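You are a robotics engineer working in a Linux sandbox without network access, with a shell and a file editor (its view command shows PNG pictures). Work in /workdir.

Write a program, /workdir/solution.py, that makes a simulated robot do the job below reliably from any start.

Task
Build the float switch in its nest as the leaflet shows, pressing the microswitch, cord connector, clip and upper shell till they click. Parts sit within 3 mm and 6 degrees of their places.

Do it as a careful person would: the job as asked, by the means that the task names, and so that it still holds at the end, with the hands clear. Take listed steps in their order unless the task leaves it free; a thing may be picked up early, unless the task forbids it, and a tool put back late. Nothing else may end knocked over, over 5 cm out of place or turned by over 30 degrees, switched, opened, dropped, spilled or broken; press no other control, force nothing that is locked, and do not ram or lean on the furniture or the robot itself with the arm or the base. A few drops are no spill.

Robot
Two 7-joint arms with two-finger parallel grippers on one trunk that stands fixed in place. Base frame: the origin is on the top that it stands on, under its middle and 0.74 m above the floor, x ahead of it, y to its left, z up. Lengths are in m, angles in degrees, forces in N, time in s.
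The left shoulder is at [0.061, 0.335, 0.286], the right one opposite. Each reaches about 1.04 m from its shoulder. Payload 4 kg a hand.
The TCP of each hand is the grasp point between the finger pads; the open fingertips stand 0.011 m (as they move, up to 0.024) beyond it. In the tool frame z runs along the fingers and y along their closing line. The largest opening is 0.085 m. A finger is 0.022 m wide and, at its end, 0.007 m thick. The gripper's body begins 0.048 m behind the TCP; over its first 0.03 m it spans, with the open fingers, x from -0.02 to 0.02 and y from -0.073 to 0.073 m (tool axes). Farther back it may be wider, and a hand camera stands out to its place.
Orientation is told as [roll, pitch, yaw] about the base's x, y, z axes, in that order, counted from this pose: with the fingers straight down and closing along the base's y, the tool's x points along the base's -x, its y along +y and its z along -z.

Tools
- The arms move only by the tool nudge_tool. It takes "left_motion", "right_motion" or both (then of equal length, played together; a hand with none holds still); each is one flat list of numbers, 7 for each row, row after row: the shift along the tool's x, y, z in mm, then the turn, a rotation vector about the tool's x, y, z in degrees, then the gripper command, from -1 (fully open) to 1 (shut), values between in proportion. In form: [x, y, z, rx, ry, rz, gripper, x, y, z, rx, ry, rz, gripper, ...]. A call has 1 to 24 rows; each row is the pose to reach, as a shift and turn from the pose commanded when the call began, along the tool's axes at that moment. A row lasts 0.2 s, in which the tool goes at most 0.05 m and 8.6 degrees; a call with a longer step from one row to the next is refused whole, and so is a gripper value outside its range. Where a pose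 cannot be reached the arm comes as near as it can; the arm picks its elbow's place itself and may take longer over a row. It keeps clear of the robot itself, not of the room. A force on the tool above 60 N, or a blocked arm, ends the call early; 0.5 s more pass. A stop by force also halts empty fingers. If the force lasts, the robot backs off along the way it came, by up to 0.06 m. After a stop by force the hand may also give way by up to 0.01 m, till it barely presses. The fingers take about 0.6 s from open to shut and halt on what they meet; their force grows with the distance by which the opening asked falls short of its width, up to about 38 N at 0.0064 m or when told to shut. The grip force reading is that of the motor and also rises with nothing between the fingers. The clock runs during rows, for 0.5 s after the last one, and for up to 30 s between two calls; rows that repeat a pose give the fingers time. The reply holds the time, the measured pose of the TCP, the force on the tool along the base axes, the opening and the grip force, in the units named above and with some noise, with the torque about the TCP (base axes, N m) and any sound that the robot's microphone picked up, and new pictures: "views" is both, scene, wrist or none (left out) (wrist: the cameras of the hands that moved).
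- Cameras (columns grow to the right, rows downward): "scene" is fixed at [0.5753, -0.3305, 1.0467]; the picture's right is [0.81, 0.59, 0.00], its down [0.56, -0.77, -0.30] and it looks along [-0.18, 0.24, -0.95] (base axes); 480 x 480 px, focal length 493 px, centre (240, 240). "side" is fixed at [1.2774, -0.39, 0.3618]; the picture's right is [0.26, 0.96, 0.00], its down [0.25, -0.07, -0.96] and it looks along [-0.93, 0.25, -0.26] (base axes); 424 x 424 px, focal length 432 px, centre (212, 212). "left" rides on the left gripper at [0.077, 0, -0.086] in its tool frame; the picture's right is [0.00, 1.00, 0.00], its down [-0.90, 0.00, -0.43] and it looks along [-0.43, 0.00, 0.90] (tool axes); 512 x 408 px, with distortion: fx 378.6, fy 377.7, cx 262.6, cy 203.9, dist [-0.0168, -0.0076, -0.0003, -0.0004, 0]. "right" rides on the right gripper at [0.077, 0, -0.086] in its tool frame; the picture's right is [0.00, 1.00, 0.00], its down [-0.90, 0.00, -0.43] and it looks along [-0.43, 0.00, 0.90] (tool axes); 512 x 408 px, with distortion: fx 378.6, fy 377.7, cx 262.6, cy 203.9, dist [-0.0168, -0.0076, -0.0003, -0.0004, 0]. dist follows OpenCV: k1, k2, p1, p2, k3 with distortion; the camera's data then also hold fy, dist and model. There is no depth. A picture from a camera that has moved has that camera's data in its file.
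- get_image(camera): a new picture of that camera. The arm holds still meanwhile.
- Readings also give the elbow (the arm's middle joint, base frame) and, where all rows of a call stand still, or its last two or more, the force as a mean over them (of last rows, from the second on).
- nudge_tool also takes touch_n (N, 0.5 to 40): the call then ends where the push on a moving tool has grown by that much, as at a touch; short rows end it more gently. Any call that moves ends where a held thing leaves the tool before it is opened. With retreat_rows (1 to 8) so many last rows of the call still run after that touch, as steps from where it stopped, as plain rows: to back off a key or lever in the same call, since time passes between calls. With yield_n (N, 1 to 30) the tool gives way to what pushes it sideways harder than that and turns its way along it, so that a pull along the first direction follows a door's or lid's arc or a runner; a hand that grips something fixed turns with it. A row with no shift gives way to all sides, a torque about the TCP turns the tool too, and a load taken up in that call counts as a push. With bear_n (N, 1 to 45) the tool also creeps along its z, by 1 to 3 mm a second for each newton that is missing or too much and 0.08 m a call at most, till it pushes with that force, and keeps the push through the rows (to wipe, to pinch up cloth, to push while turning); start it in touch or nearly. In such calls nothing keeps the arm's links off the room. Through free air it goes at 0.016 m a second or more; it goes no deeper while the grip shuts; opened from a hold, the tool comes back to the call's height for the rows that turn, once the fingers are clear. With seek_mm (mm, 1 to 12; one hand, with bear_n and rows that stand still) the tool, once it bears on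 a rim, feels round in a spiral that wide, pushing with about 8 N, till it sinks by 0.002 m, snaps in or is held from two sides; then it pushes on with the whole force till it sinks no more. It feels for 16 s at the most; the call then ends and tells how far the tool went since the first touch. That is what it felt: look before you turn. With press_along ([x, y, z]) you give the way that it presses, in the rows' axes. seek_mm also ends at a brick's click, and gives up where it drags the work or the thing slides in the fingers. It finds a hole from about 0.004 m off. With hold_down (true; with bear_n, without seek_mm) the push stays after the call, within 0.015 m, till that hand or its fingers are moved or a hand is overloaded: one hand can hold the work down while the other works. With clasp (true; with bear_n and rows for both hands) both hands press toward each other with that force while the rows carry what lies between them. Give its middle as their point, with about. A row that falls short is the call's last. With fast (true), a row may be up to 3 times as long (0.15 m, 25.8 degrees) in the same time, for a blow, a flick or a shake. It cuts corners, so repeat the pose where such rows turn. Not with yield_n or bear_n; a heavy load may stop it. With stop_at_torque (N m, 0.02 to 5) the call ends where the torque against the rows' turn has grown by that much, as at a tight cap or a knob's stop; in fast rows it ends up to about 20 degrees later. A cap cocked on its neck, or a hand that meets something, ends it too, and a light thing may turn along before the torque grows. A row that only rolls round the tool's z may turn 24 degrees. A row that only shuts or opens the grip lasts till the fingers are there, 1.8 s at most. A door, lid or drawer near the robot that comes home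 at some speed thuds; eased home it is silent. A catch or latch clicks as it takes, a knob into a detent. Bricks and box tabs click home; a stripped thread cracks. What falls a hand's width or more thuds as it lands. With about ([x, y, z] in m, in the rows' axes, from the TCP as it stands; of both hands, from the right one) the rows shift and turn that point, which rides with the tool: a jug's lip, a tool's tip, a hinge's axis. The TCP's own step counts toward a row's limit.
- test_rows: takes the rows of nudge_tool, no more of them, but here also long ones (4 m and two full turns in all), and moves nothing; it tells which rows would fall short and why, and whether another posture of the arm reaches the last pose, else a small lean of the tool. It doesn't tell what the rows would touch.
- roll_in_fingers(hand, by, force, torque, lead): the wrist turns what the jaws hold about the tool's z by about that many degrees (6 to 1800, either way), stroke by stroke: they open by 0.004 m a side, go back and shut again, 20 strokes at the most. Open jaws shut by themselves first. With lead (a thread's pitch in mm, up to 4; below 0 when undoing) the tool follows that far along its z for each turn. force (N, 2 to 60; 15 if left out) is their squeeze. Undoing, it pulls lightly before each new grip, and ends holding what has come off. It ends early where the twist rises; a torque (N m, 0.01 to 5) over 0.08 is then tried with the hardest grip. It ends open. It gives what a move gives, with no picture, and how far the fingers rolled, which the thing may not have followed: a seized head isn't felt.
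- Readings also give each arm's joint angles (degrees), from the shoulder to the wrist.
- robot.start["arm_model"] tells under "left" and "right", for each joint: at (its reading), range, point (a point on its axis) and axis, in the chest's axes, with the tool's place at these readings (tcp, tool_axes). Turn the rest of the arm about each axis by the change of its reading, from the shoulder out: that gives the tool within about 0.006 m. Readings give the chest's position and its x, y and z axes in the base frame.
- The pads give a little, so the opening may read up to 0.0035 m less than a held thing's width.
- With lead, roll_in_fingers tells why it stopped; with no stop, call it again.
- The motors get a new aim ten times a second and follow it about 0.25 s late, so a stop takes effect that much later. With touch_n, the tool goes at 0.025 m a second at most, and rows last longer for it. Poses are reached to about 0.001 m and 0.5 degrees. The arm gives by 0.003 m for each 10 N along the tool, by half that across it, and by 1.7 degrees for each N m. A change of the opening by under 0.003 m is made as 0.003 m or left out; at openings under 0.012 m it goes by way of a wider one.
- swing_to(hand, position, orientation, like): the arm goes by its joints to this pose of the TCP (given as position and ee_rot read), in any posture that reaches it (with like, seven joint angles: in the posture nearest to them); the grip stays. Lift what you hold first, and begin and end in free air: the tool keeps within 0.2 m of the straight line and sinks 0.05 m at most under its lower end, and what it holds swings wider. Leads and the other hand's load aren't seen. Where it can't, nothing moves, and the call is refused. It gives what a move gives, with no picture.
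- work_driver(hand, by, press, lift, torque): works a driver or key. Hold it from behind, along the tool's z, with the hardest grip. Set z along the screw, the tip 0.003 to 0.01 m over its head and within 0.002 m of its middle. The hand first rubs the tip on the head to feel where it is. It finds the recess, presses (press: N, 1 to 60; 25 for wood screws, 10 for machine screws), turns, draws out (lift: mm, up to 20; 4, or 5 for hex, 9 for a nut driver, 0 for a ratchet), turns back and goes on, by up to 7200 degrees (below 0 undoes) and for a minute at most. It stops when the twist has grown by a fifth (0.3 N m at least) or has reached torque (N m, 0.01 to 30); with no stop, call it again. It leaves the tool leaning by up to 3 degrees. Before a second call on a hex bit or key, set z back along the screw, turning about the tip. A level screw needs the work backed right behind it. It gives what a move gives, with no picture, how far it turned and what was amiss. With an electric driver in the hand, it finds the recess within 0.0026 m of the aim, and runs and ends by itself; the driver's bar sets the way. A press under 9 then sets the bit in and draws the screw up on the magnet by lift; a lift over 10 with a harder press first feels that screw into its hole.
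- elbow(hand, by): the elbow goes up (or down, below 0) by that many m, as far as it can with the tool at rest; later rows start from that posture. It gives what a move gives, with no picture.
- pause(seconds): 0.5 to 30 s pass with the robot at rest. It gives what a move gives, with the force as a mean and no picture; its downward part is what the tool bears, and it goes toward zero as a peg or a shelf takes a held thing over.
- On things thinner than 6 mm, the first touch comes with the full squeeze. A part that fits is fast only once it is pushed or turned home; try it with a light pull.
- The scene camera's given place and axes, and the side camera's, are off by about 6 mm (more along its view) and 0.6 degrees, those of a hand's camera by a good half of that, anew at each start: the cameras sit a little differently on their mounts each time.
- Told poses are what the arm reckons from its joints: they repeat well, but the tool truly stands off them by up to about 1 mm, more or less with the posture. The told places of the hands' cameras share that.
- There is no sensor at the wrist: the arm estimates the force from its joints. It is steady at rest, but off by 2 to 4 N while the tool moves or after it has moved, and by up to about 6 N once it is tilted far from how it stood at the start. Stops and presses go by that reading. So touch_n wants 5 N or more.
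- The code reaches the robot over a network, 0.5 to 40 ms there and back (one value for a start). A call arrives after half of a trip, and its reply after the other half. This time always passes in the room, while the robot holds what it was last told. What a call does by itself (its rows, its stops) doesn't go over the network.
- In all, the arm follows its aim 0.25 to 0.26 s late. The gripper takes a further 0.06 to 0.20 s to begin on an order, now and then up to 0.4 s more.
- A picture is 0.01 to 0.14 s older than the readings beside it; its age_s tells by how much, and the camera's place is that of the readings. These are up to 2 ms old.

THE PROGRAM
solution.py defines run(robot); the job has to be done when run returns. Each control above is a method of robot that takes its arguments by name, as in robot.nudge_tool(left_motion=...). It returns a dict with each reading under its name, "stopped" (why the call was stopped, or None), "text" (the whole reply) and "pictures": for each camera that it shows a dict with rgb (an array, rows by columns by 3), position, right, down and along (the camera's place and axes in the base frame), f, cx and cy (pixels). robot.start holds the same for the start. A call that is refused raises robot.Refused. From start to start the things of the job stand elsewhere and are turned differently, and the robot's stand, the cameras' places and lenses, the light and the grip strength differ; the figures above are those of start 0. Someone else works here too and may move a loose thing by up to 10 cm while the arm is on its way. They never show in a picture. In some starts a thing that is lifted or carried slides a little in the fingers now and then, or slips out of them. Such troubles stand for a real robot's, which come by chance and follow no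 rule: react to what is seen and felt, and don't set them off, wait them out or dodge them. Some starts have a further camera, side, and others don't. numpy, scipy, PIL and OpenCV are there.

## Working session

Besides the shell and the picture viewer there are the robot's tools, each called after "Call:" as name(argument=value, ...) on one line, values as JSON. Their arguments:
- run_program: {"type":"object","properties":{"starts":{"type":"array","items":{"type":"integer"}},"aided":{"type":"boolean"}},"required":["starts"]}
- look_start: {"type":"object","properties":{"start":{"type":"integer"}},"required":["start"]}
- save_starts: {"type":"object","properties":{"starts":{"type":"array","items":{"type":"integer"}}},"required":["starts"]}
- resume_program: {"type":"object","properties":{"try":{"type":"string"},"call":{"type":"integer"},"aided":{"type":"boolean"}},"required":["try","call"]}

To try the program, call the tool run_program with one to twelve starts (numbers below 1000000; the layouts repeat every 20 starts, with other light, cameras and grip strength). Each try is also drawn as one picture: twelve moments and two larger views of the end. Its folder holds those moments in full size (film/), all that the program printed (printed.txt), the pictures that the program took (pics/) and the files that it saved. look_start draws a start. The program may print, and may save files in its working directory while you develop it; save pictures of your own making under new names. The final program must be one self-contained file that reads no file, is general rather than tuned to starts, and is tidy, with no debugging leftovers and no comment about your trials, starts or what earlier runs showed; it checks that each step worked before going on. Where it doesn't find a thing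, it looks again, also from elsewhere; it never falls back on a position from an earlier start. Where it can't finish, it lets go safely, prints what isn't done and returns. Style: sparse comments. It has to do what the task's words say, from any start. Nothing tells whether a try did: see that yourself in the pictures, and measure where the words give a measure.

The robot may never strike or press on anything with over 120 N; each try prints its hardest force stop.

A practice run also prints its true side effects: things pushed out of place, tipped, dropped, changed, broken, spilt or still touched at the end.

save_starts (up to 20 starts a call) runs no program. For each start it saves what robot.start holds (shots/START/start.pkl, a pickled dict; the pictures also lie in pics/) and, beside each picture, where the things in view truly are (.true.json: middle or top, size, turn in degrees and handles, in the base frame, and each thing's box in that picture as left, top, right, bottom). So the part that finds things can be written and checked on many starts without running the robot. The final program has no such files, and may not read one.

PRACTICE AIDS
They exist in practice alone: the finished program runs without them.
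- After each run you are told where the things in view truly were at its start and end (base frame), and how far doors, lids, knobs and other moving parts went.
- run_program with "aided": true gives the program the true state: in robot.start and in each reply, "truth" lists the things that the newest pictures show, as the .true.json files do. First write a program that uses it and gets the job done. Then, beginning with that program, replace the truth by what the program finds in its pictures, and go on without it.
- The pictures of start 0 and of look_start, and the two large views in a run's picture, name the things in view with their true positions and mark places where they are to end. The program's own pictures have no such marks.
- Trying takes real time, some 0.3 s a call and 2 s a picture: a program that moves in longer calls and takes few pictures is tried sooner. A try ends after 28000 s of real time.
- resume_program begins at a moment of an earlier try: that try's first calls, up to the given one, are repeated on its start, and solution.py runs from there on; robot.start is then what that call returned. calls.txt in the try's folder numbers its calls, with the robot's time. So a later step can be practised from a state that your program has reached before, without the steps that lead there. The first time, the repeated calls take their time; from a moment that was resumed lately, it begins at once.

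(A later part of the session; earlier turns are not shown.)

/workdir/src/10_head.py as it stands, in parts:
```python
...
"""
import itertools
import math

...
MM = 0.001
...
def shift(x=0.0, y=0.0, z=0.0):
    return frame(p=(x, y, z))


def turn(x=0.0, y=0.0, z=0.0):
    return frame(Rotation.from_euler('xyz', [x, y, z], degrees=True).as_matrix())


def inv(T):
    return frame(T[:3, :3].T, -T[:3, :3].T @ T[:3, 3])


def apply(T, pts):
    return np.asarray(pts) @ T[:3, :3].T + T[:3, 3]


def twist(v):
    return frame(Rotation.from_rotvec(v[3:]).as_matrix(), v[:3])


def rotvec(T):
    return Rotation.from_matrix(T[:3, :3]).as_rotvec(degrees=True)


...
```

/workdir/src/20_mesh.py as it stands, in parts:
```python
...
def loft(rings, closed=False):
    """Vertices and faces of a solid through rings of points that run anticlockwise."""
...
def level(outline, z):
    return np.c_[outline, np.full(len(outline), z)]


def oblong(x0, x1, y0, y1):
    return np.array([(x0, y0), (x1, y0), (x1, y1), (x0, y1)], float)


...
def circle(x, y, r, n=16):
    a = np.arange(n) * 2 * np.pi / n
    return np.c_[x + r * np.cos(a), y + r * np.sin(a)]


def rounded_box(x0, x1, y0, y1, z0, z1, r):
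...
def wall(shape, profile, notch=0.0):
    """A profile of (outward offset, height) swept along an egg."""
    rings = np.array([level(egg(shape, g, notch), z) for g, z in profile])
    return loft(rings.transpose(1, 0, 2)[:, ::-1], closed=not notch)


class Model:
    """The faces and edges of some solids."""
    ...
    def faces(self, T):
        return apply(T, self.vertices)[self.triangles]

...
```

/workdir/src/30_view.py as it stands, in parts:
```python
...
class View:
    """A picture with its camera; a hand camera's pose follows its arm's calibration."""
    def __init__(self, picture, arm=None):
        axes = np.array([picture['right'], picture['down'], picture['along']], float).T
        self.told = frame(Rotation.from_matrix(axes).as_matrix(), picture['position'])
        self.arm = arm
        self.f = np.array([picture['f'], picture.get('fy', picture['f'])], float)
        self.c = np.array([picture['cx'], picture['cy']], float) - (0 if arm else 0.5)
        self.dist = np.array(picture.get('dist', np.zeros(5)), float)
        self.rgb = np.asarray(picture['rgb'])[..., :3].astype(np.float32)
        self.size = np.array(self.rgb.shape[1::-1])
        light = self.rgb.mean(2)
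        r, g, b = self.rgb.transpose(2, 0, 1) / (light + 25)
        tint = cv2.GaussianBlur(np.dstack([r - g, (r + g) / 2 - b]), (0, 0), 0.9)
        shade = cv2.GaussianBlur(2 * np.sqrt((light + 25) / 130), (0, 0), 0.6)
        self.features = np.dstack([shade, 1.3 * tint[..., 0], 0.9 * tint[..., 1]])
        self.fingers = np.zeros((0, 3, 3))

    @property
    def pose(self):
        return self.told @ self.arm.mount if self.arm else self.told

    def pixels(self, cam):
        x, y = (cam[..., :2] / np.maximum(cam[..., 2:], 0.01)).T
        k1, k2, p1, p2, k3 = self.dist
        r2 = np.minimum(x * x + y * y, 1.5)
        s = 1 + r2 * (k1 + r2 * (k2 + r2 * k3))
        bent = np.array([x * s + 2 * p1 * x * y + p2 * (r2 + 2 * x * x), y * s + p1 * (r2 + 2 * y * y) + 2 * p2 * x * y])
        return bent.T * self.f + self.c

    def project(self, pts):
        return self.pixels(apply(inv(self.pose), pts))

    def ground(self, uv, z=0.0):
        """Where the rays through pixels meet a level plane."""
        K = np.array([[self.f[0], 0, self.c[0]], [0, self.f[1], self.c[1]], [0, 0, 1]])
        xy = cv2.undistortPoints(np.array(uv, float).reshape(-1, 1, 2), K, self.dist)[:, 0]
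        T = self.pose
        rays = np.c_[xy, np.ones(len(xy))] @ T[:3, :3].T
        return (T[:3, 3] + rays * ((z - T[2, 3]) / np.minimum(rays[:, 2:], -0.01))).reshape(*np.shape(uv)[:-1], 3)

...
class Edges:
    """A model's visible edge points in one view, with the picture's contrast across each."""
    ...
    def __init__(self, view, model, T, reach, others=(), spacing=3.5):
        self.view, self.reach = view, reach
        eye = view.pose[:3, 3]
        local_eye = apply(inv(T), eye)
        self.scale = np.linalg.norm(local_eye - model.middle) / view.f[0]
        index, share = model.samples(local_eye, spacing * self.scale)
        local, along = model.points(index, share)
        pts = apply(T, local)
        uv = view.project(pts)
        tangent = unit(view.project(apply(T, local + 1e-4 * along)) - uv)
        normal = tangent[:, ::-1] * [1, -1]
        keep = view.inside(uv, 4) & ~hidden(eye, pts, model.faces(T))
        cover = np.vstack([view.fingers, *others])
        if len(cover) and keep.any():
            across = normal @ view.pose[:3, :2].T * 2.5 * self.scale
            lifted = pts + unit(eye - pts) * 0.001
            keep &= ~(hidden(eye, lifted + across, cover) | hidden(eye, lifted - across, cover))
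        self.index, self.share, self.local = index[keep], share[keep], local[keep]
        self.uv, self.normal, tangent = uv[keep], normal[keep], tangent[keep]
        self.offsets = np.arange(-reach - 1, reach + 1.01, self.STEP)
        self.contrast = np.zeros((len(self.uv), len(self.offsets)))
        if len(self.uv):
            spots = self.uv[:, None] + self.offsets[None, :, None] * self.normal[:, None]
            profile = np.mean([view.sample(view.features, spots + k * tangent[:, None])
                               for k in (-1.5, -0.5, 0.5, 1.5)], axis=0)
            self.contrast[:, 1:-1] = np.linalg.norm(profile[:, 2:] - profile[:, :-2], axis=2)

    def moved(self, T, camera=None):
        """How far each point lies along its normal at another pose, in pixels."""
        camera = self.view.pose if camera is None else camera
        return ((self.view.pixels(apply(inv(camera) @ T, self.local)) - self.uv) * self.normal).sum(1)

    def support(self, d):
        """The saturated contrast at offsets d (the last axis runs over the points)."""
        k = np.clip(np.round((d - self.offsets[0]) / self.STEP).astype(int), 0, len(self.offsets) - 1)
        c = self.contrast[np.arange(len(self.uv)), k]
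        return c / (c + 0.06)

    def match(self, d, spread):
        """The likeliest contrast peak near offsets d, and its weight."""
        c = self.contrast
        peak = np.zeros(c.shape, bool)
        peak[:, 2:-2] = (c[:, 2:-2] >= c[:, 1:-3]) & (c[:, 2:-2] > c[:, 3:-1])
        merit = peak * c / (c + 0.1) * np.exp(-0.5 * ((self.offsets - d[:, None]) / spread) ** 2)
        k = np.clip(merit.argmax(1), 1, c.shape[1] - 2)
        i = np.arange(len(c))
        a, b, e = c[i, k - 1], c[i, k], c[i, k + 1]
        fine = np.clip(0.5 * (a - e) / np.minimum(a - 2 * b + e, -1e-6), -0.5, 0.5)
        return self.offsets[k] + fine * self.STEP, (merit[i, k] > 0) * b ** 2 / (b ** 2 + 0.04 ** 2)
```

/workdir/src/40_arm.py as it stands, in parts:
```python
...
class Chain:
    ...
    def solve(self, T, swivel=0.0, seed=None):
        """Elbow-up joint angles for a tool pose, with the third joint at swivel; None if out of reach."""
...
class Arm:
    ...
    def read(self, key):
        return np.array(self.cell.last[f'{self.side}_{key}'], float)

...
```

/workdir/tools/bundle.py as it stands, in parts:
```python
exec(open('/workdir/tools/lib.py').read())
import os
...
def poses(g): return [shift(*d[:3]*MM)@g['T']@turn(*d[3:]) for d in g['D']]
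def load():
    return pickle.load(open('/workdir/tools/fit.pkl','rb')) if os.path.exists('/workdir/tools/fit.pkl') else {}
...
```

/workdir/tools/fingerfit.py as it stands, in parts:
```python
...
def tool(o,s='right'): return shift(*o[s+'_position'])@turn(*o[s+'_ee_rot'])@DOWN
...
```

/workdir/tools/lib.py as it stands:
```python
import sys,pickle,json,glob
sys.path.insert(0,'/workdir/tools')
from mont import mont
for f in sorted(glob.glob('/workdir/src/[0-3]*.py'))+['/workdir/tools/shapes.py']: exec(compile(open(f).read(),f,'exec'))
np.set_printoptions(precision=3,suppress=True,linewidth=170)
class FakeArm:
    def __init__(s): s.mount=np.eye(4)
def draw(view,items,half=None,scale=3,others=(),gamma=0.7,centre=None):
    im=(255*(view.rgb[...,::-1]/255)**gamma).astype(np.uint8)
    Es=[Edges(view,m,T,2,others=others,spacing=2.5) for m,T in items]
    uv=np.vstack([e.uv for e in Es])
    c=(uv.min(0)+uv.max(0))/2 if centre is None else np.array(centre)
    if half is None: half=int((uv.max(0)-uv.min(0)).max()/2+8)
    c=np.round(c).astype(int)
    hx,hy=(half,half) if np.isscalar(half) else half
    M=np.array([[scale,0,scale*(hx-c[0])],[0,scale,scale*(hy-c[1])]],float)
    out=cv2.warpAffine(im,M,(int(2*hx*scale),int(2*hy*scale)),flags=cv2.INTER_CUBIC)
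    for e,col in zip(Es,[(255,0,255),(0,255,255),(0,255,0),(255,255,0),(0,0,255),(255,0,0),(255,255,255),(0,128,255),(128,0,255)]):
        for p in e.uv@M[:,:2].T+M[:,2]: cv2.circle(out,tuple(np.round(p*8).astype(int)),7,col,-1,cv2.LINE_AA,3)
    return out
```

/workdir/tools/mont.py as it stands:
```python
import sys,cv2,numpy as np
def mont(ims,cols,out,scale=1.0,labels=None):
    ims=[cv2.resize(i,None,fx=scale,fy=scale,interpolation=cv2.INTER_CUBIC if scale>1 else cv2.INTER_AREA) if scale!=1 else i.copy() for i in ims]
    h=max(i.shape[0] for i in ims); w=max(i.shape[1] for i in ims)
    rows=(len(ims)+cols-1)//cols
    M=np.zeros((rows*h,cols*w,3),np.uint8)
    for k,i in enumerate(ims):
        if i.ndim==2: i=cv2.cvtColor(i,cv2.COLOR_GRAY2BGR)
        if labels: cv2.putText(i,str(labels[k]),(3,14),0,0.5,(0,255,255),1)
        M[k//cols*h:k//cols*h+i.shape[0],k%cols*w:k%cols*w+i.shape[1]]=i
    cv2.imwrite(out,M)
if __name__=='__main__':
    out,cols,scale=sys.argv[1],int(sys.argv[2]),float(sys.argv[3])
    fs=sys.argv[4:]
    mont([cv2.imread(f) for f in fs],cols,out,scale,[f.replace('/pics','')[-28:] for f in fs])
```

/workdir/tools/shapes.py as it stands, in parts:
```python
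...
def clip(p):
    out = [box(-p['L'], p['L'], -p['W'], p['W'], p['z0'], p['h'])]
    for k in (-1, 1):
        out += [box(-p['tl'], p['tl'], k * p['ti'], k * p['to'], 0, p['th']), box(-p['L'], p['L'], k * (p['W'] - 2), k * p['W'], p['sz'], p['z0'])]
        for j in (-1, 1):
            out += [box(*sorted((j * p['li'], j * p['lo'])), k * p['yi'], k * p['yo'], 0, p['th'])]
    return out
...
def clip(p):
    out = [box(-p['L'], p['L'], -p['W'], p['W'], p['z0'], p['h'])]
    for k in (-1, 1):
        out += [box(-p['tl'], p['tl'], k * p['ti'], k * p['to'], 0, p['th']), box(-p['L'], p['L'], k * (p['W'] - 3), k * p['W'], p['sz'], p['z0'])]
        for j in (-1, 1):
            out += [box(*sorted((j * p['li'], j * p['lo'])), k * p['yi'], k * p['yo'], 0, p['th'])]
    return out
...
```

View /workdir/view/a.png

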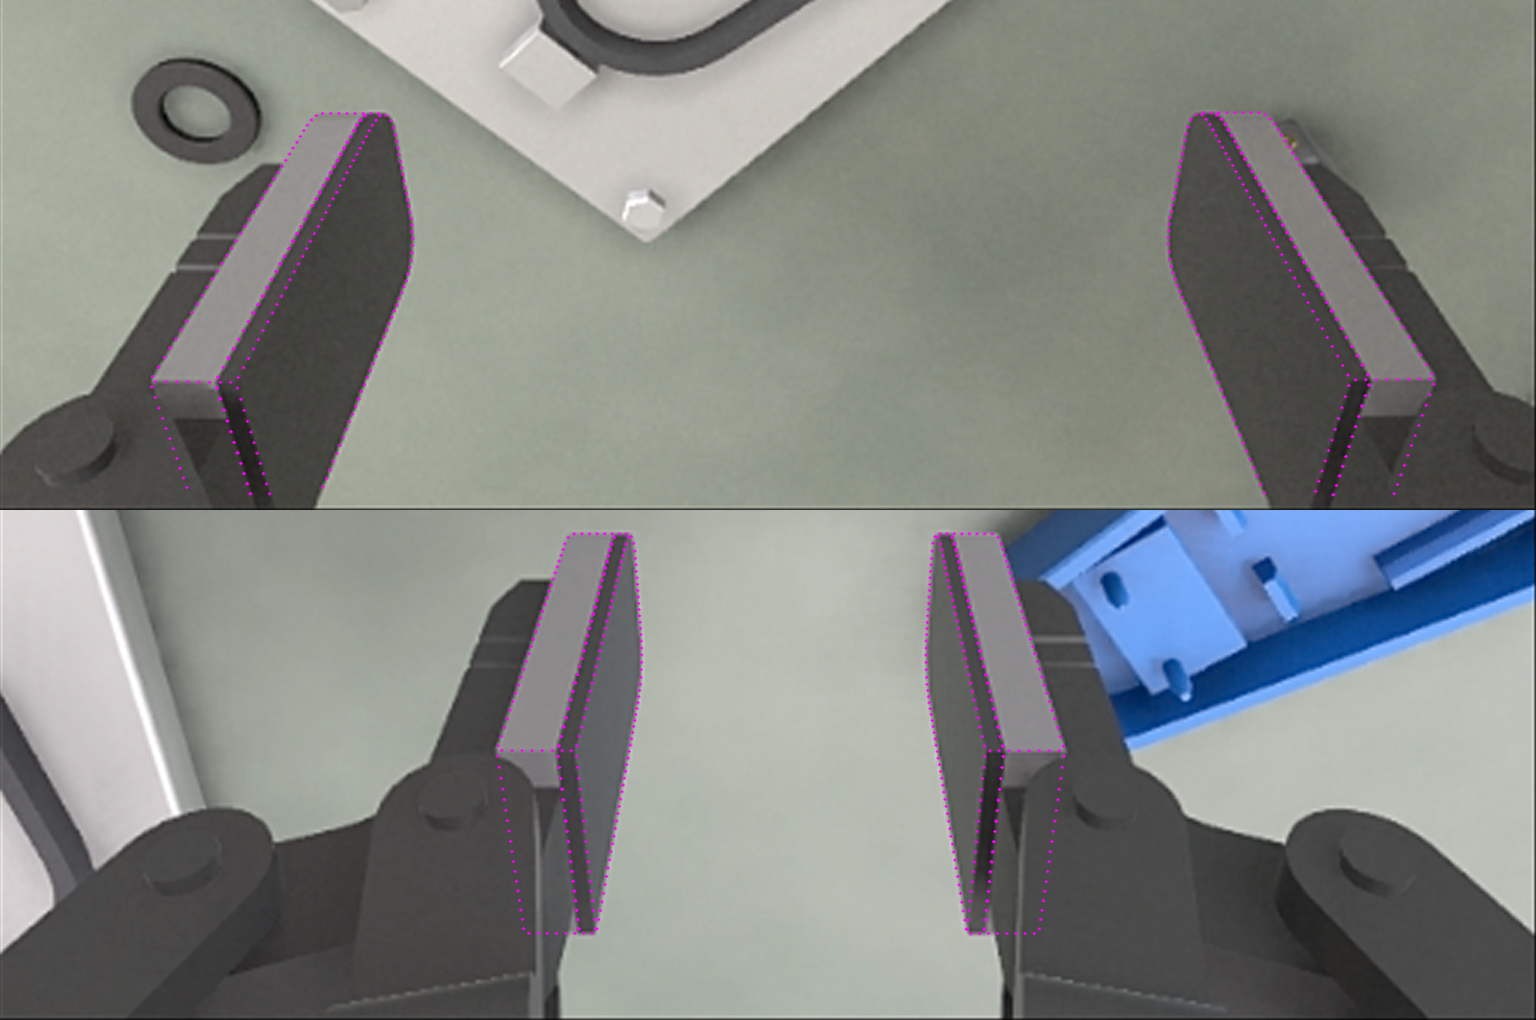

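```bash
cd /workdir; python3 - <<'E'
import pickle
for s in range(20):
    if s==16: continue
    r=pickle.load(open(f'shots/{s}/start.pkl','rb')); print(r['left_width'],r['right_width'],end=' | ')
E
cat > src/25_parts.py <<'E'
# ---------------------------------------------------------------- the job's things (mm)
# Each stands on z = 0 with +x toward the cord's end of the float.

SHELL = (-25, 26.5, 33.1, 18)
SIDES = (-1, 1)


def nest_solids():
    return [box(-79.6, 89.6, -49.7, 49.7, 0.2, 7.2), box(58, 70.7, -7.7, 7.7, 7.7, 13.4),
            wall(SHELL, [(0.55, 7.7), (6, 7.7), (6, 12.6), (2, 12.6), (0.55, 10.7)])]


def lower_shell_solids():
    solids = [wall(SHELL, [(-3, 0), (0, 0), (0, 13), (-3, 13)], notch=5),
              loft([level(egg(SHELL, -0.5), 0.1), level(egg(SHELL, -0.5), 3)]),
              box(15.3, 31.1, -12.9, 12.9, 3, 9), box(-44.6, -41.5, -8, 8, 3, 8)]
    for s in SIDES:
        solids += [box(-33, -7, s * 14.1, s * 17.1, 3, 8), box(5.7, 8.6, s * 5, s * 13, 3, 8),
                   loft([level(circle(26.15, s * 9.5, r, 12), z) for r, z in ((1.35, 9), (1.35, 15), (0.5, 17))])]
    return solids


def switch_solids():
    solids = [box(-7.85, 7.85, -13.85, 13.85, 0, 10.3), box(-10.4, -7.85, -2.9, 2.9, 2.7, 7.4)]
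    for s in SIDES:
        solids += [box(7.85, 12, s * 2.7, s * 7.3, 4, 4.8),
                   loft([level(circle(3, s * 9.45, 1.95, 10), z) for z in (9.3, 10.32)])]
    return solids


def connector_solids():
    return [rounded_box(-1.5, 15, -8, 8, 0, 16, 1.5), box(-11.5, -1, -4.15, 4.15, 0, 16),
            box(-13.85, -11.5, -6.4, 6.4, 0, 16)]


def cage_solids():
    def flared(outline):
        return loft([level(outline(flare), z) for flare, z in ((0, 2.3), (0, 14.3), (1.1, 16))])
    solids = [box(-23, 23, -13.5, 13.5, 0, 2.3), flared(lambda f: oblong(-23, -19.5 - f, -11.1, 11.1))]
    for s in SIDES:
        solids += [flared(lambda f: oblong(-23, 23, *sorted((s * (10 + f), s * 13.5)))),
                   flared(lambda f: oblong(19.4, 23, *sorted((s * (3.6 + f), s * 10))))]
    return solids


def striker_solids():
    return [box(-7.35, -2.55, -9.1, 9.1, 0.2, 19.7), box(-2.55, 7.8, -2.95, 2.95, 0.2, 19.7)]


def ball_solids():
    return [loft([level(circle(0, 0, 9.5 * math.sin(a), 24), 9.5 - 9.5 * math.cos(a))
                  for a in np.linspace(0.1, np.pi - 0.1, 13)])]


def clip_solids():
    solids = [box(-22.9, 22.9, -13.35, 13.35, 13.1, 15.6)]
    for s in SIDES:
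        solids += [box(-12, 12, s * 13.9, s * 16.7, 0, 16), box(-22.9, 22.9, s * 10.4, s * 13.35, 4.5, 13.1),
                   box(23.35, 26, s * 4.4, s * 10, 0, 16), box(-26, -23.35, s * 4.4, s * 10, 0, 16)]
    return solids


def upper_shell_solids():
    shape = (-25, 28.85, 32.55, 20.4)
    dome = [level(egg(shape, 5.1 * (math.cos(a) - 1)), 20 + 8.1 * math.sin(a)) for a in np.radians(range(0, 91, 15))]
    return [wall(shape, [(-2, 0), (0, 0), (0, 13.3), (-2, 13.3)], notch=4.8), loft([level(egg(shape), 13.3)] + dome)]


# ---------------------------------------------------------------- the gripper (mm, tool frame)

CAMERA = shift(0.0768, 0, -0.0861) @ turn(y=-25.49) @ turn(z=90)


def tip_reach(width):
    """How far the fingertips stand beyond the TCP at an opening (m)."""
    return math.sqrt(0.05715 ** 2 - (width / 2 - 0.0056) ** 2) - 0.03255


def pad_model(width):
    half, tip = width / 2 / MM, tip_reach(width) / MM
    a = np.radians(range(0, 91, 30))
    side = np.vstack([[(11, tip - 37.5)], np.c_[6 + 5 * np.cos(a), tip - 5 + 5 * np.sin(a)]])
    outline = np.vstack([side, side[::-1] * [-1, 1]])
    return Model([loft([np.insert(outline, 1, y, axis=1) for y in sorted((s * (half + y0), s * (half + y1)))[::-1]])
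                  for s in SIDES for y0, y1 in ((0, 1.55), (1.55, 6.6))])


def finger_model(width):
    """Blocks that cover the fingers, to tell what they hide."""
    half, tip = width / 2 / MM, tip_reach(width) / MM
    return Model([box(-x, x, s * half, s * (half + y), tip - z0, tip - z1) for s in SIDES
                  for x, y, z0, z1 in ((11, 6.6, 38, 0), (8, 15, 45, 6), (14, 42, 75, 39))])

E
python3 - <<'E'
import re
s=open('/workdir/src/30_view.py').read()
s=s.replace('''        self.fingers = np.zeros((0, 3, 3))
''','''        self.tool = self.told @ inv(CAMERA)
        self.fingers = finger_model(arm.width).faces(self.tool) if arm else np.zeros((0, 3, 3))
''')
s=s.replace('''    def pixels(self, cam):''','''    @functools.cached_property
    def oriented(self):
        """Saturated contrast across eight directions, spread by a pixel or two."""
        gx, gy = (cv2.Sobel(self.features, cv2.CV_32F, *d) / 8 for d in ((1, 0), (0, 1)))
        c = np.array([np.linalg.norm(gx * math.cos(a) + gy * math.sin(a), axis=2) for a in np.arange(8) * np.pi / 8])
        c = np.maximum(c - 0.5 * np.roll(c, 4, axis=0), 0)
        return np.array([cv2.GaussianBlur(cv2.dilate(m, np.ones((3, 3))), (0, 0), 0.8) for m in c / (c + 0.04)])

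    def pixels(self, cam):''')
s=s.replace("if len(self.uv):\n            spots","if reach and len(self.uv):\n            spots")
i=s.index('    def support(self, d):'); j=s.index('    def match(self')
s=s[:i]+s[j:]
s=s.replace('''    def moved(self, T, camera=None):
        """How far each point lies along its normal at another pose, in pixels."""
        camera = self.view.pose if camera is None else camera
        return ((self.view.pixels(apply(inv(camera) @ T, self.local)) - self.uv) * self.normal).sum(1)
''','''    def moved(self, T):
        """How far each point lies along its normal at another pose, in pixels."""
        return ((self.view.project(apply(T, self.local)) - self.uv) * self.normal).sum(1)
''')
s=s.replace('''    def match(self, d, spread):
        """The likeliest contrast peak near offsets d, and its weight."""''','''    def match(self, spread):
        """The offset of the likeliest contrast peak for each point, and its weight."""''')
s=s.replace("((self.offsets - d[:, None]) / spread)","(self.offsets / spread)")
s+='''

def fit(views, model, T, sigma, anchor=None, others=(), spreads=(3, 2, 1.3, 1, 0.8)):
    """The pose near T that lays a model's edges on the pictures' edges, and the share of them found.

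    sigma is how far T may be off (mm and degrees) along and about the anchor's axes.
    """
    anchor = T if anchor is None else anchor
    scale = np.r_[np.multiply(sigma[:3], MM), np.radians(sigma[3:])]
    x, found = np.zeros(6), [0.0]

    def at(x):
        return anchor @ twist(x * scale) @ inv(anchor) @ T

    for spread in spreads:
        H, b, found = np.eye(6), -x, []
        for view in views:
            edges = Edges(view, model, at(x), int(2 * spread + 2), others)
            if len(edges.uv) > 5:
                d, w = edges.match(spread)
                found += list(w * np.exp(-0.5 * (d / 0.7) ** 2))
                w = w / (1 + (d / (0.6 * spread)) ** 2) ** 2
                J = np.array([edges.moved(at(x + 0.01 * u)) for u in np.eye(6)]) / 0.01
                H, b = H + (J * w) @ J.T, b + J @ (w * d)
        x = x + np.linalg.solve(H, b)
    return at(x), float(np.sum(found) / max(len(found), 25))


def search(view, model, poses, reach, others=(), level=True):
    """Slides each pose over the picture by up to reach (m); the best places, best first, with their scores."""
    eye = view.pose[:3, 3]
    r = int(np.clip(reach * view.f[0] / np.linalg.norm(eye - poses[0][:3, 3]), 2, 70))
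    windows = np.lib.stride_tricks.sliding_window_view(
        np.pad(view.oriented, ((0, 0), (r, r), (r, r))), (2 * r + 1, 2 * r + 1), axis=(1, 2))
    ranked = []
    for T in poses:
        edges = Edges(view, model, T, 0, others, spacing=3 + np.ptp(model.vertices) / 0.04)
        if len(edges.uv) < 8:
            continue
        u, v = np.round(edges.uv).astype(int).T
        k = np.round(np.arctan2(edges.normal[:, 1], edges.normal[:, 0]) * 8 / np.pi).astype(int) % 8
        score = windows[k, v, u].sum(0) / (len(u) + 5)
        best = np.array(np.unravel_index(score.argmax(), score.shape))[::-1] - r
        middle = apply(T, model.middle)
        if level:
            by = view.ground(view.project(middle[None]) + best, middle[2])[0] - middle
        else:
            by = view.pose[:3, :2] @ (best / view.f) * ((middle - eye) @ view.pose[:3, 2])
        ranked.append((float(score.max()), shift(*by) @ T))
    return sorted(ranked, key=lambda item: -item[0])

'''
open('/workdir/src/30_view.py','w').write(s)
s=open('/workdir/src/10_head.py').read()
s=s.replace('import itertools\n','import functools\nimport itertools\n')
open('/workdir/src/10_head.py','w').write(s)
s=open('/workdir/tools/lib.py').read()
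s=s.replace("+['/workdir/tools/shapes.py']","").replace("def __init__(s): s.mount=np.eye(4)","def __init__(s,w=0.0851): s.mount=np.eye(4); s.width=w")
open('/workdir/tools/lib.py','w').write(s)
E
cat > /tmp/t.py <<'E'
exec(open('/workdir/tools/lib.py').read())
import time
def calibrate(view,w):
    bare=view.fingers; view.fingers=bare[:0]
    pads=pad_model(w)
    sc,T=search(view,pads,[view.tool@shift(z=z) for z in (-0.008,-0.004,0,0.004,0.008)],0.012,level=False)[0]
    T,q=fit([view],pads,T,(5,5,5,0.35,0.35,0.35),view.tool,spreads=(4,3,2,1.3,1,0.8,0.8))
    view.fingers=bare
    return inv(view.told)@view.tool@inv(T)@view.pose,q,sc
for s in range(20):
    if s==16: continue
    r=pickle.load(open(f'shots/{s}/start.pkl','rb'))
    for k in('left','right'):
        a=FakeArm(); v=View(r['pictures'][k],a); t=time.time()
        m,q,sc=calibrate(v,0.0851); print(s,k,m[:3,3]*1000,rotvec(m),round(q,2),round(sc,2),round(time.time()-t,2))
E
python3 /tmp/t.py
```

```text
0.0851 0.0851 | 0.0853 0.0853 | 0.0853 0.0853 | 0.0851 0.0851 | 0.0851 0.0851 | 0.0852 0.0852 | 0.0851 0.0851 | 0.0853 0.0853 | 0.0853 0.0853 | 0.0853 0.0853 | 0.0853 0.0853 | 0.0852 0.0852 | 0.0853 0.0853 | 0.0851 0.0851 | 0.0851 0.0851 | 0.0851 0.0851 | 0.0853 0.0853 | 0.0851 0.0851 | 0.0852 0.0852 | 0 left [-0.535  1.801 -4.774] [ 0.151  0.032 -0.288] 0.78 0.64 0.09
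0 right [-0.943 -3.398 -3.664] [-0.112  0.25  -0.031] 0.86 0.64 0.08
1 left [-0.949  2.219  3.146] [-0.197  0.227  0.128] 0.76 0.65 0.07
1 right [-3.298 -0.459 -4.339] [0.184 0.033 0.344] 0.77 0.62 0.07
2 left [ 1.562  0.207 -4.31 ] [ 0.235 -0.176 -0.259] 0.81 0.71 0.07
2 right [-0.039 -0.824 -4.353] [0.053 0.116 0.118] 0.75 0.67 0.07
3 left [ 0.582 -0.778 -3.817] [0.004 0.018 0.233] 0.81 0.71 0.07
3 right [ 1.15  -3.923  7.378] [-0.218 -0.094  0.618] 0.39 0.49 0.07
4 left [-1.962  1.637  2.47 ] [ 0.033 -0.086  0.09 ] 0.53 0.61 0.07
4 right [ 0.186  0.336 -6.001] [-0.244  0.35  -0.066] 0.77 0.65 0.07
5 left [ 1.398  1.045 -2.425] [-0.269  0.3    0.256] 0.76 0.64 0.07
5 right [ 0.974 -0.683  3.123] [ 0.072 -0.044 -0.041] 0.56 0.62 0.07
6 left [-1.443 -3.099 -6.113] [-0.077 -0.17   0.045] 0.81 0.61 0.07
6 right [ 0.864  1.013 -3.574] [ 0.044 -0.079 -0.104] 0.65 0.66 0.07
7 left [ 0.871  0.2   -4.993] [-0.145 -0.018 -0.113] 0.72 0.59 0.07
7 right [ 2.843 -5.653  3.975] [0.034 0.224 0.007] 0.79 0.58 0.07
8 left [2.469 2.703 0.208] [-0.228  0.245 -0.078] 0.7 0.65 0.07
8 right [-2.732 -2.115 -0.488] [ 0.128  0.16  -0.093] 0.83 0.65 0.07
9 left [-0.351 -1.34   0.29 ] [-0.208  0.126  0.153] 0.73 0.68 0.07
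9 right [ 0.763 -0.182 -0.731] [-0.083 -0.103 -0.033] 0.84 0.69 0.07
10 left [ 0.649  0.195 -6.795] [ 0.033 -0.086 -0.04 ] 0.74 0.69 0.06
10 right [ 0.187 -0.381  3.268] [-0.079  0.295 -0.095] 0.61 0.66 0.07
11 left [-1.247  0.279 -3.034] [ 0.035 -0.336 -0.02 ] 0.75 0.67 0.07
11 right [-4.08   1.36  -2.592] [0.193 0.16  0.007] 0.62 0.6 0.07
12 left [-0.409  0.193 -5.015] [ 0.067 -0.045  0.048] 0.72 0.63 0.07
12 right [-4.976  2.144  4.312] [-0.167 -0.071 -0.521] 0.56 0.61 0.07
13 left [ 0.276 -0.159  3.027] [ 0.227  0.348 -0.122] 0.75 0.69 0.07
13 right [ 3.129  3.332 -8.424] [-0.186  0.111 -0.06 ] 0.76 0.61 0.07
14 left [2.394 1.994 3.285] [ 0.002  0.247 -0.007] 0.76 0.66 0.07
14 right [1.629 0.959 1.971] [0.219 0.457 0.137] 0.83 0.64 0.07
15 left [ 0.72   0.001 -0.231] [ 0.046 -0.014 -0.031] 0.74 0.69 0.07
15 right [-0.616  0.984  2.271] [ 0.013  0.179 -0.039] 0.8 0.66 0.07
17 left [0.137 0.519 0.985] [-0.037  0.129  0.167] 0.69 0.65 0.06
17 right [-0.576 -0.854 -4.307] [ 0.004  0.253 -0.27 ] 0.81 0.68 0.06
18 left [ 1.827  3.161 -7.694] [ 0.245 -0.085 -0.089] 0.76 0.7 0.06
18 right [ 0.39  -0.29  -4.074] [ 0.126  0.01  -0.096] 0.59 0.63 0.06
19 left [-3.016  1.679 -7.409] [0.243 0.084 0.215] 0.73 0.64 0.06
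19 right [ 3.71  -2.512 -6.253] [ 0.043  0.24  -0.113] 0.79 0.59 0.06
```

```bash
cd /workdir; cat > /tmp/t.py <<'E'
exec(open('/workdir/tools/lib.py').read())
def calibrate(view,w):
    bare=view.fingers; view.fingers=bare[:0]
    pads=pad_model(w)
    sc,T=search(view,pads,[view.tool@shift(z=z) for z in (-0.008,-0.004,0,0.004,0.008)],0.012,level=False)[0]
    T,q=fit([view],pads,T,(5,5,5,0.35,0.35,0.35),view.tool,spreads=(4,3,2,1.3,1,0.8,0.8))
    view.fingers=bare
    return inv(view.told)@view.tool@inv(T)@view.pose,q,sc
log6=pickle.load(open('runs/006_start9/log.pkl','rb'))
for e in log6[:13]:
    w=e[2]['right_width']; a=FakeArm(w); v=View(e[2]['pictures']['right'],a)
    m,q,sc=calibrate(v,w); E=CAMERA@m@inv(CAMERA)
    print(w,m[:3,3]*1000,rotvec(m),round(q,2),[(apply(E,[0,0,z])-[0,0,z])*1000 for z in(0.03,0.08)])
log=pickle.load(open('runs/003_start0/log.pkl','rb'))
ims=[]
for e in log[5:10]:
    o=e if isinstance(e,dict) else e[-1]
    k=list(o['pictures'])[0]
    v=View(o['pictures'][k],FakeArm()); uv=v.project(np.array([[0.501,-0.2,0.0095]]))[0].astype(int)
    ims.append(cv2.resize(cv2.getRectSubPix(o['pictures'][k]['rgb'][...,::-1].copy(),(110,110),tuple(map(float,uv))),None,fx=3,fy=3,interpolation=cv2.INTER_CUBIC))
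mont(ims,5,'view/a.png')
E
python3 /tmp/t.py
```

```text
0.0853 [ 0.861 -0.252 -1.007] [-0.107 -0.148 -0.011] 0.8 [array([ 0.443,  0.507, -0.945]), array([ 0.35 ,  0.386, -0.945])]
0.0773 [ 0.805 -0.334 -0.923] [-0.14  -0.129 -0.033] 0.79 [array([ 0.415,  0.506, -0.878]), array([ 0.293,  0.392, -0.879])]
0.068 [ 0.787 -0.155 -0.494] [-0.072 -0.119 -0.035] 0.77 [array([ 0.206,  0.511, -0.476]), array([ 0.142,  0.404, -0.476])]
0.0601 [ 0.825 -0.255 -0.625] [-0.116 -0.122  0.003] 0.78 [array([ 0.266,  0.53 , -0.61 ]), array([ 0.165,  0.435, -0.61 ])]
0.0512 [ 0.867 -0.342 -0.774] [-0.144 -0.14   0.01 ] 0.81 [array([ 0.35 ,  0.526, -0.746]), array([ 0.224,  0.419, -0.747])]
0.042 [ 0.794 -0.051 -0.355] [-0.036 -0.1    0.012] 0.82 [array([ 0.127,  0.55 , -0.346]), array([ 0.096,  0.476, -0.346])]
0.034 [ 0.871 -0.244 -0.179] [-0.133 -0.142  0.014] 0.81 [array([ 0.029,  0.525, -0.235]), array([-0.087,  0.419, -0.235])]
0.0252 [ 0.803 -0.314 -0.779] [-0.117 -0.114 -0.028] 0.82 [array([ 0.381,  0.539, -0.726]), array([ 0.279,  0.439, -0.726])]
0.0212 [ 0.829 -0.365 -0.873] [-0.12  -0.119 -0.002] 0.82 [array([ 0.463,  0.544, -0.792]), array([ 0.359,  0.449, -0.792])]
0.0172 [ 0.781 -0.422 -0.862] [-0.144 -0.092  0.003] 0.82 [array([ 0.461,  0.558, -0.79 ]), array([ 0.336,  0.487, -0.79 ])]
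0.0132 [ 0.777 -0.507 -1.006] [-0.167 -0.092 -0.007] 0.8 [array([ 0.552,  0.559, -0.915]), array([ 0.407,  0.484, -0.915])]
0.0084 [ 0.906 -0.66  -1.196] [-0.212 -0.152  0.005] 0.77 [array([ 0.68 ,  0.538, -1.081]), array([ 0.495,  0.42 , -1.082])]
0.0 [ -0.058 -13.246 -14.994] [0.003 0.051 0.076] 0.37 [array([18.415,  0.037, -7.83 ]), array([18.417,  0.106, -7.83 ])]
```

View /workdir/view/a.png

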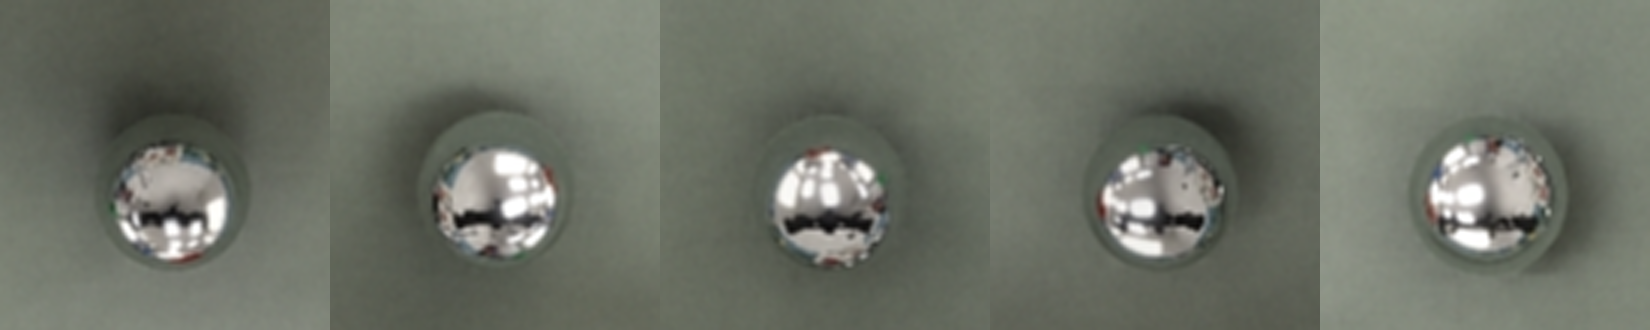

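```bash
cd /workdir; python3 - <<'E'
import pickle,cv2,sys
sys.path.insert(0,'tools')
from mont import mont
S=[s for s in range(20) if s!=16]
ims=[pickle.load(open(f'shots/{s}/start.pkl','rb'))['pictures']['scene']['rgb'][...,::-1].copy() for s in S]
mont(ims[:12],4,'view/a.png',1,S[:12]); mont(ims[12:],4,'view/b.png',1,S[12:])
E
```

```text
(no output)
```

View /workdir/view/a.png

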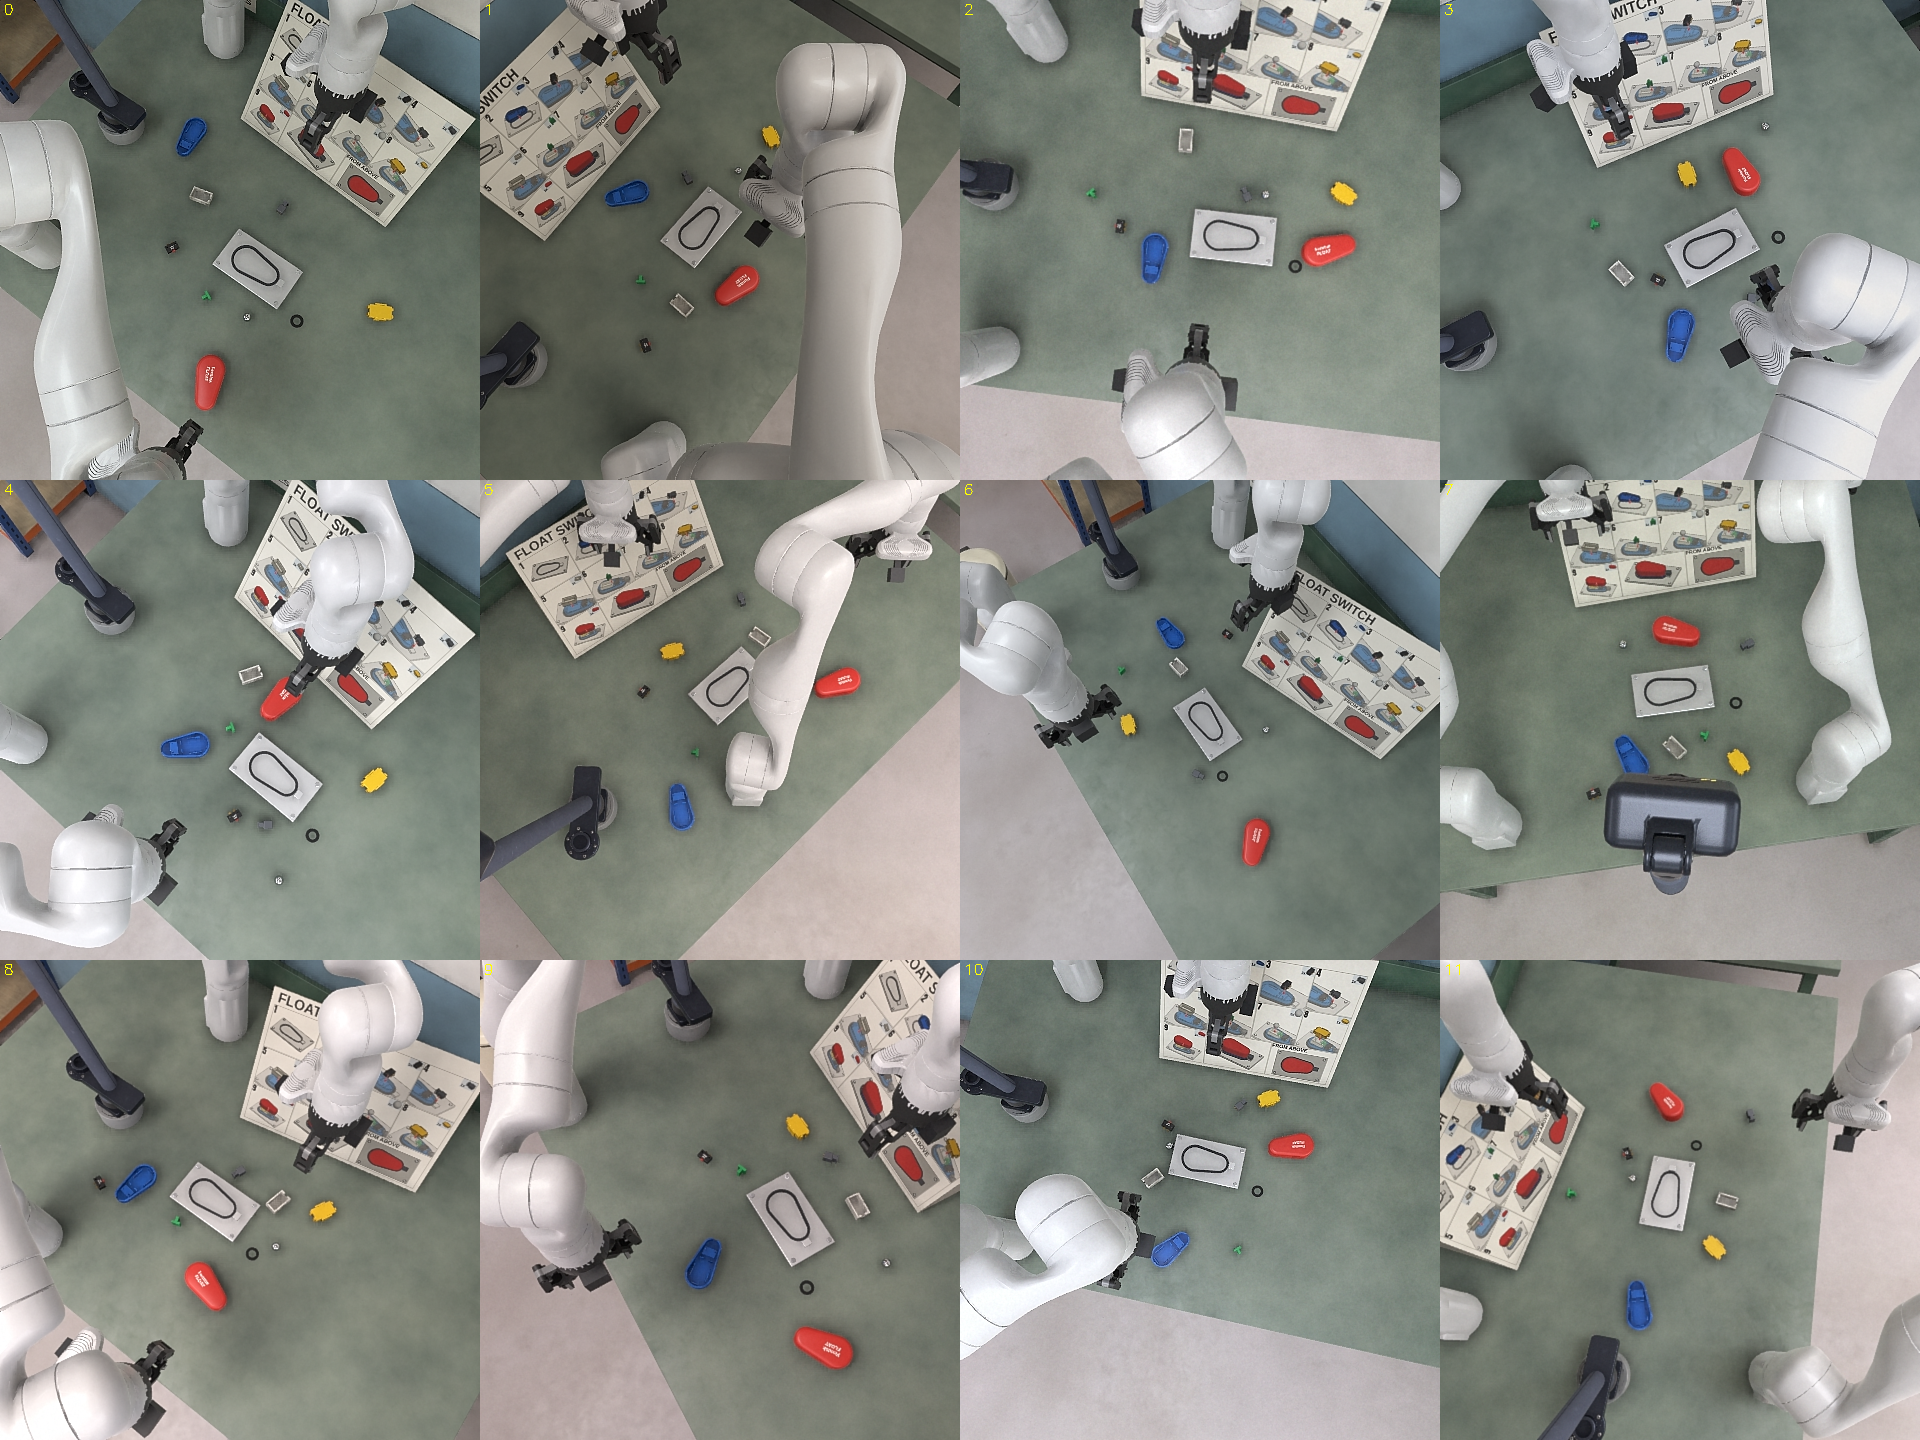

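View /workdir/view/b.png

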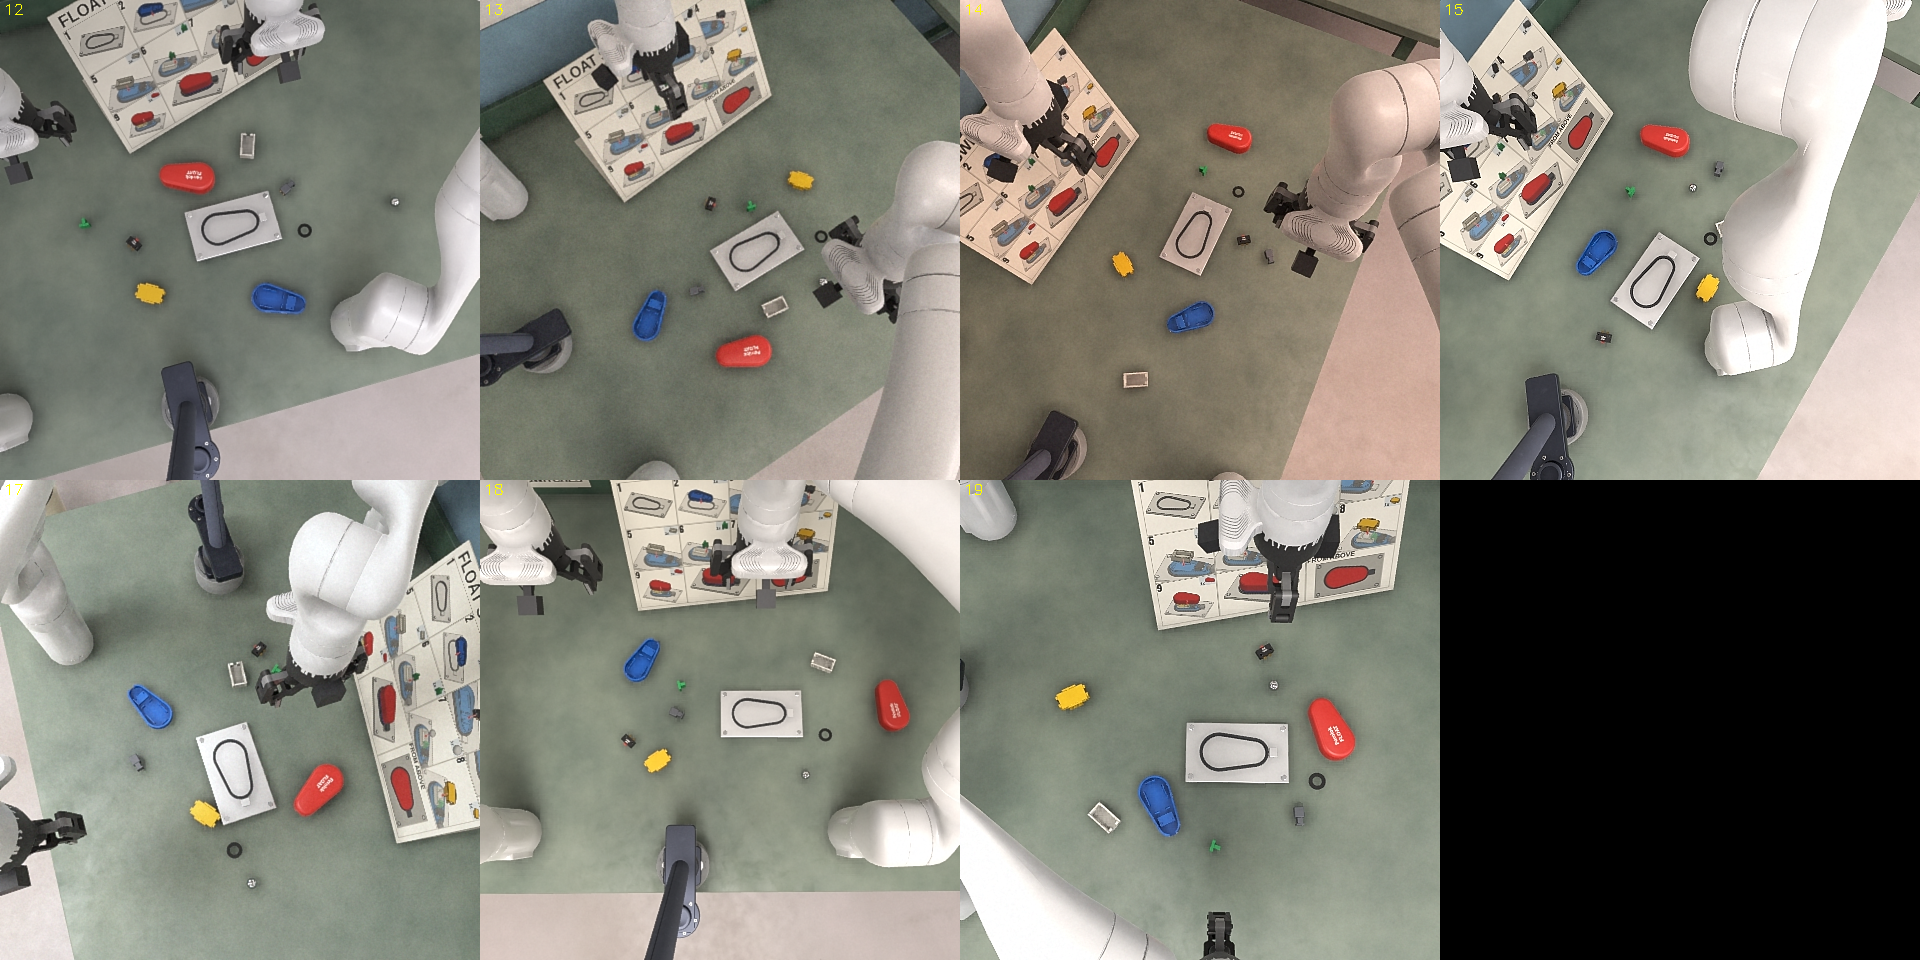

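```bash
cd /workdir; cat > /tmp/t.py <<'E'
exec(open('/workdir/tools/lib.py').read())
exec(open('/workdir/src/40_arm.py').read())
import collections
D=collections.defaultdict(list); crops=collections.defaultdict(list)
for s in range(20):
    if s==16: continue
    r=pickle.load(open(f'shots/{s}/start.pkl','rb'))
    v=View(r['pictures']['scene']); tr=json.load(open(f'shots/{s}/pics/000_scene.true.json'))['things']
    lg=np.log(v.rgb+8)
    green=(v.rgb[...,1]>v.rgb[...,2]+3)&(v.rgb.mean(2)<170)&(v.rgb.mean(2)>50)
    tab=np.median(lg[green],0)
    D['table'].append(np.r_[tab.mean(),tab[0]-tab[1],tab[2]-tab[1]])
    for t in tr:
        if t['name']=='leaflet': continue
        l,tp,rr,b=t['box']; c=((l+rr)/2-0.5,(tp+b)/2-0.5)
        P=cv2.getRectSubPix(v.rgb,(25,25),c); crops[t['name']].append(cv2.resize(P[...,::-1].astype(np.uint8),None,fx=4,fy=4,interpolation=cv2.INTER_NEAREST))
        n=5 if t['name'] not in('striker','steel ball') else 3
        big=cv2.getRectSubPix(lg,(61,61),c).reshape(-1,3); loc=np.median(big,0) if 'shell' not in t['name'] else tab
        x=cv2.getRectSubPix(lg,(n,n),c).reshape(-1,3).mean(0)-loc
        D[t['name']].append(np.r_[x.mean(),x[0]-x[1],x[2]-x[1]])
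for k,v in D.items():
    v=np.array(v); print(k); print('   ',np.percentile(v,[15,50,85],axis=0).T.round(2).tolist())
mont([c for k in('microswitch','cord connector','steel ball','striker','ball cage') for c in crops[k]],19,'view/a.png')
E
python3 /tmp/t.py
```

```text
Traceback (most recent call last):
  File "/tmp/t.py", line 15, in <module>
    l,tp,rr,b=t['box']; c=((l+rr)/2-0.5,(tp+b)/2-0.5)
              ~^^^^^^^
KeyError: 'box'
```

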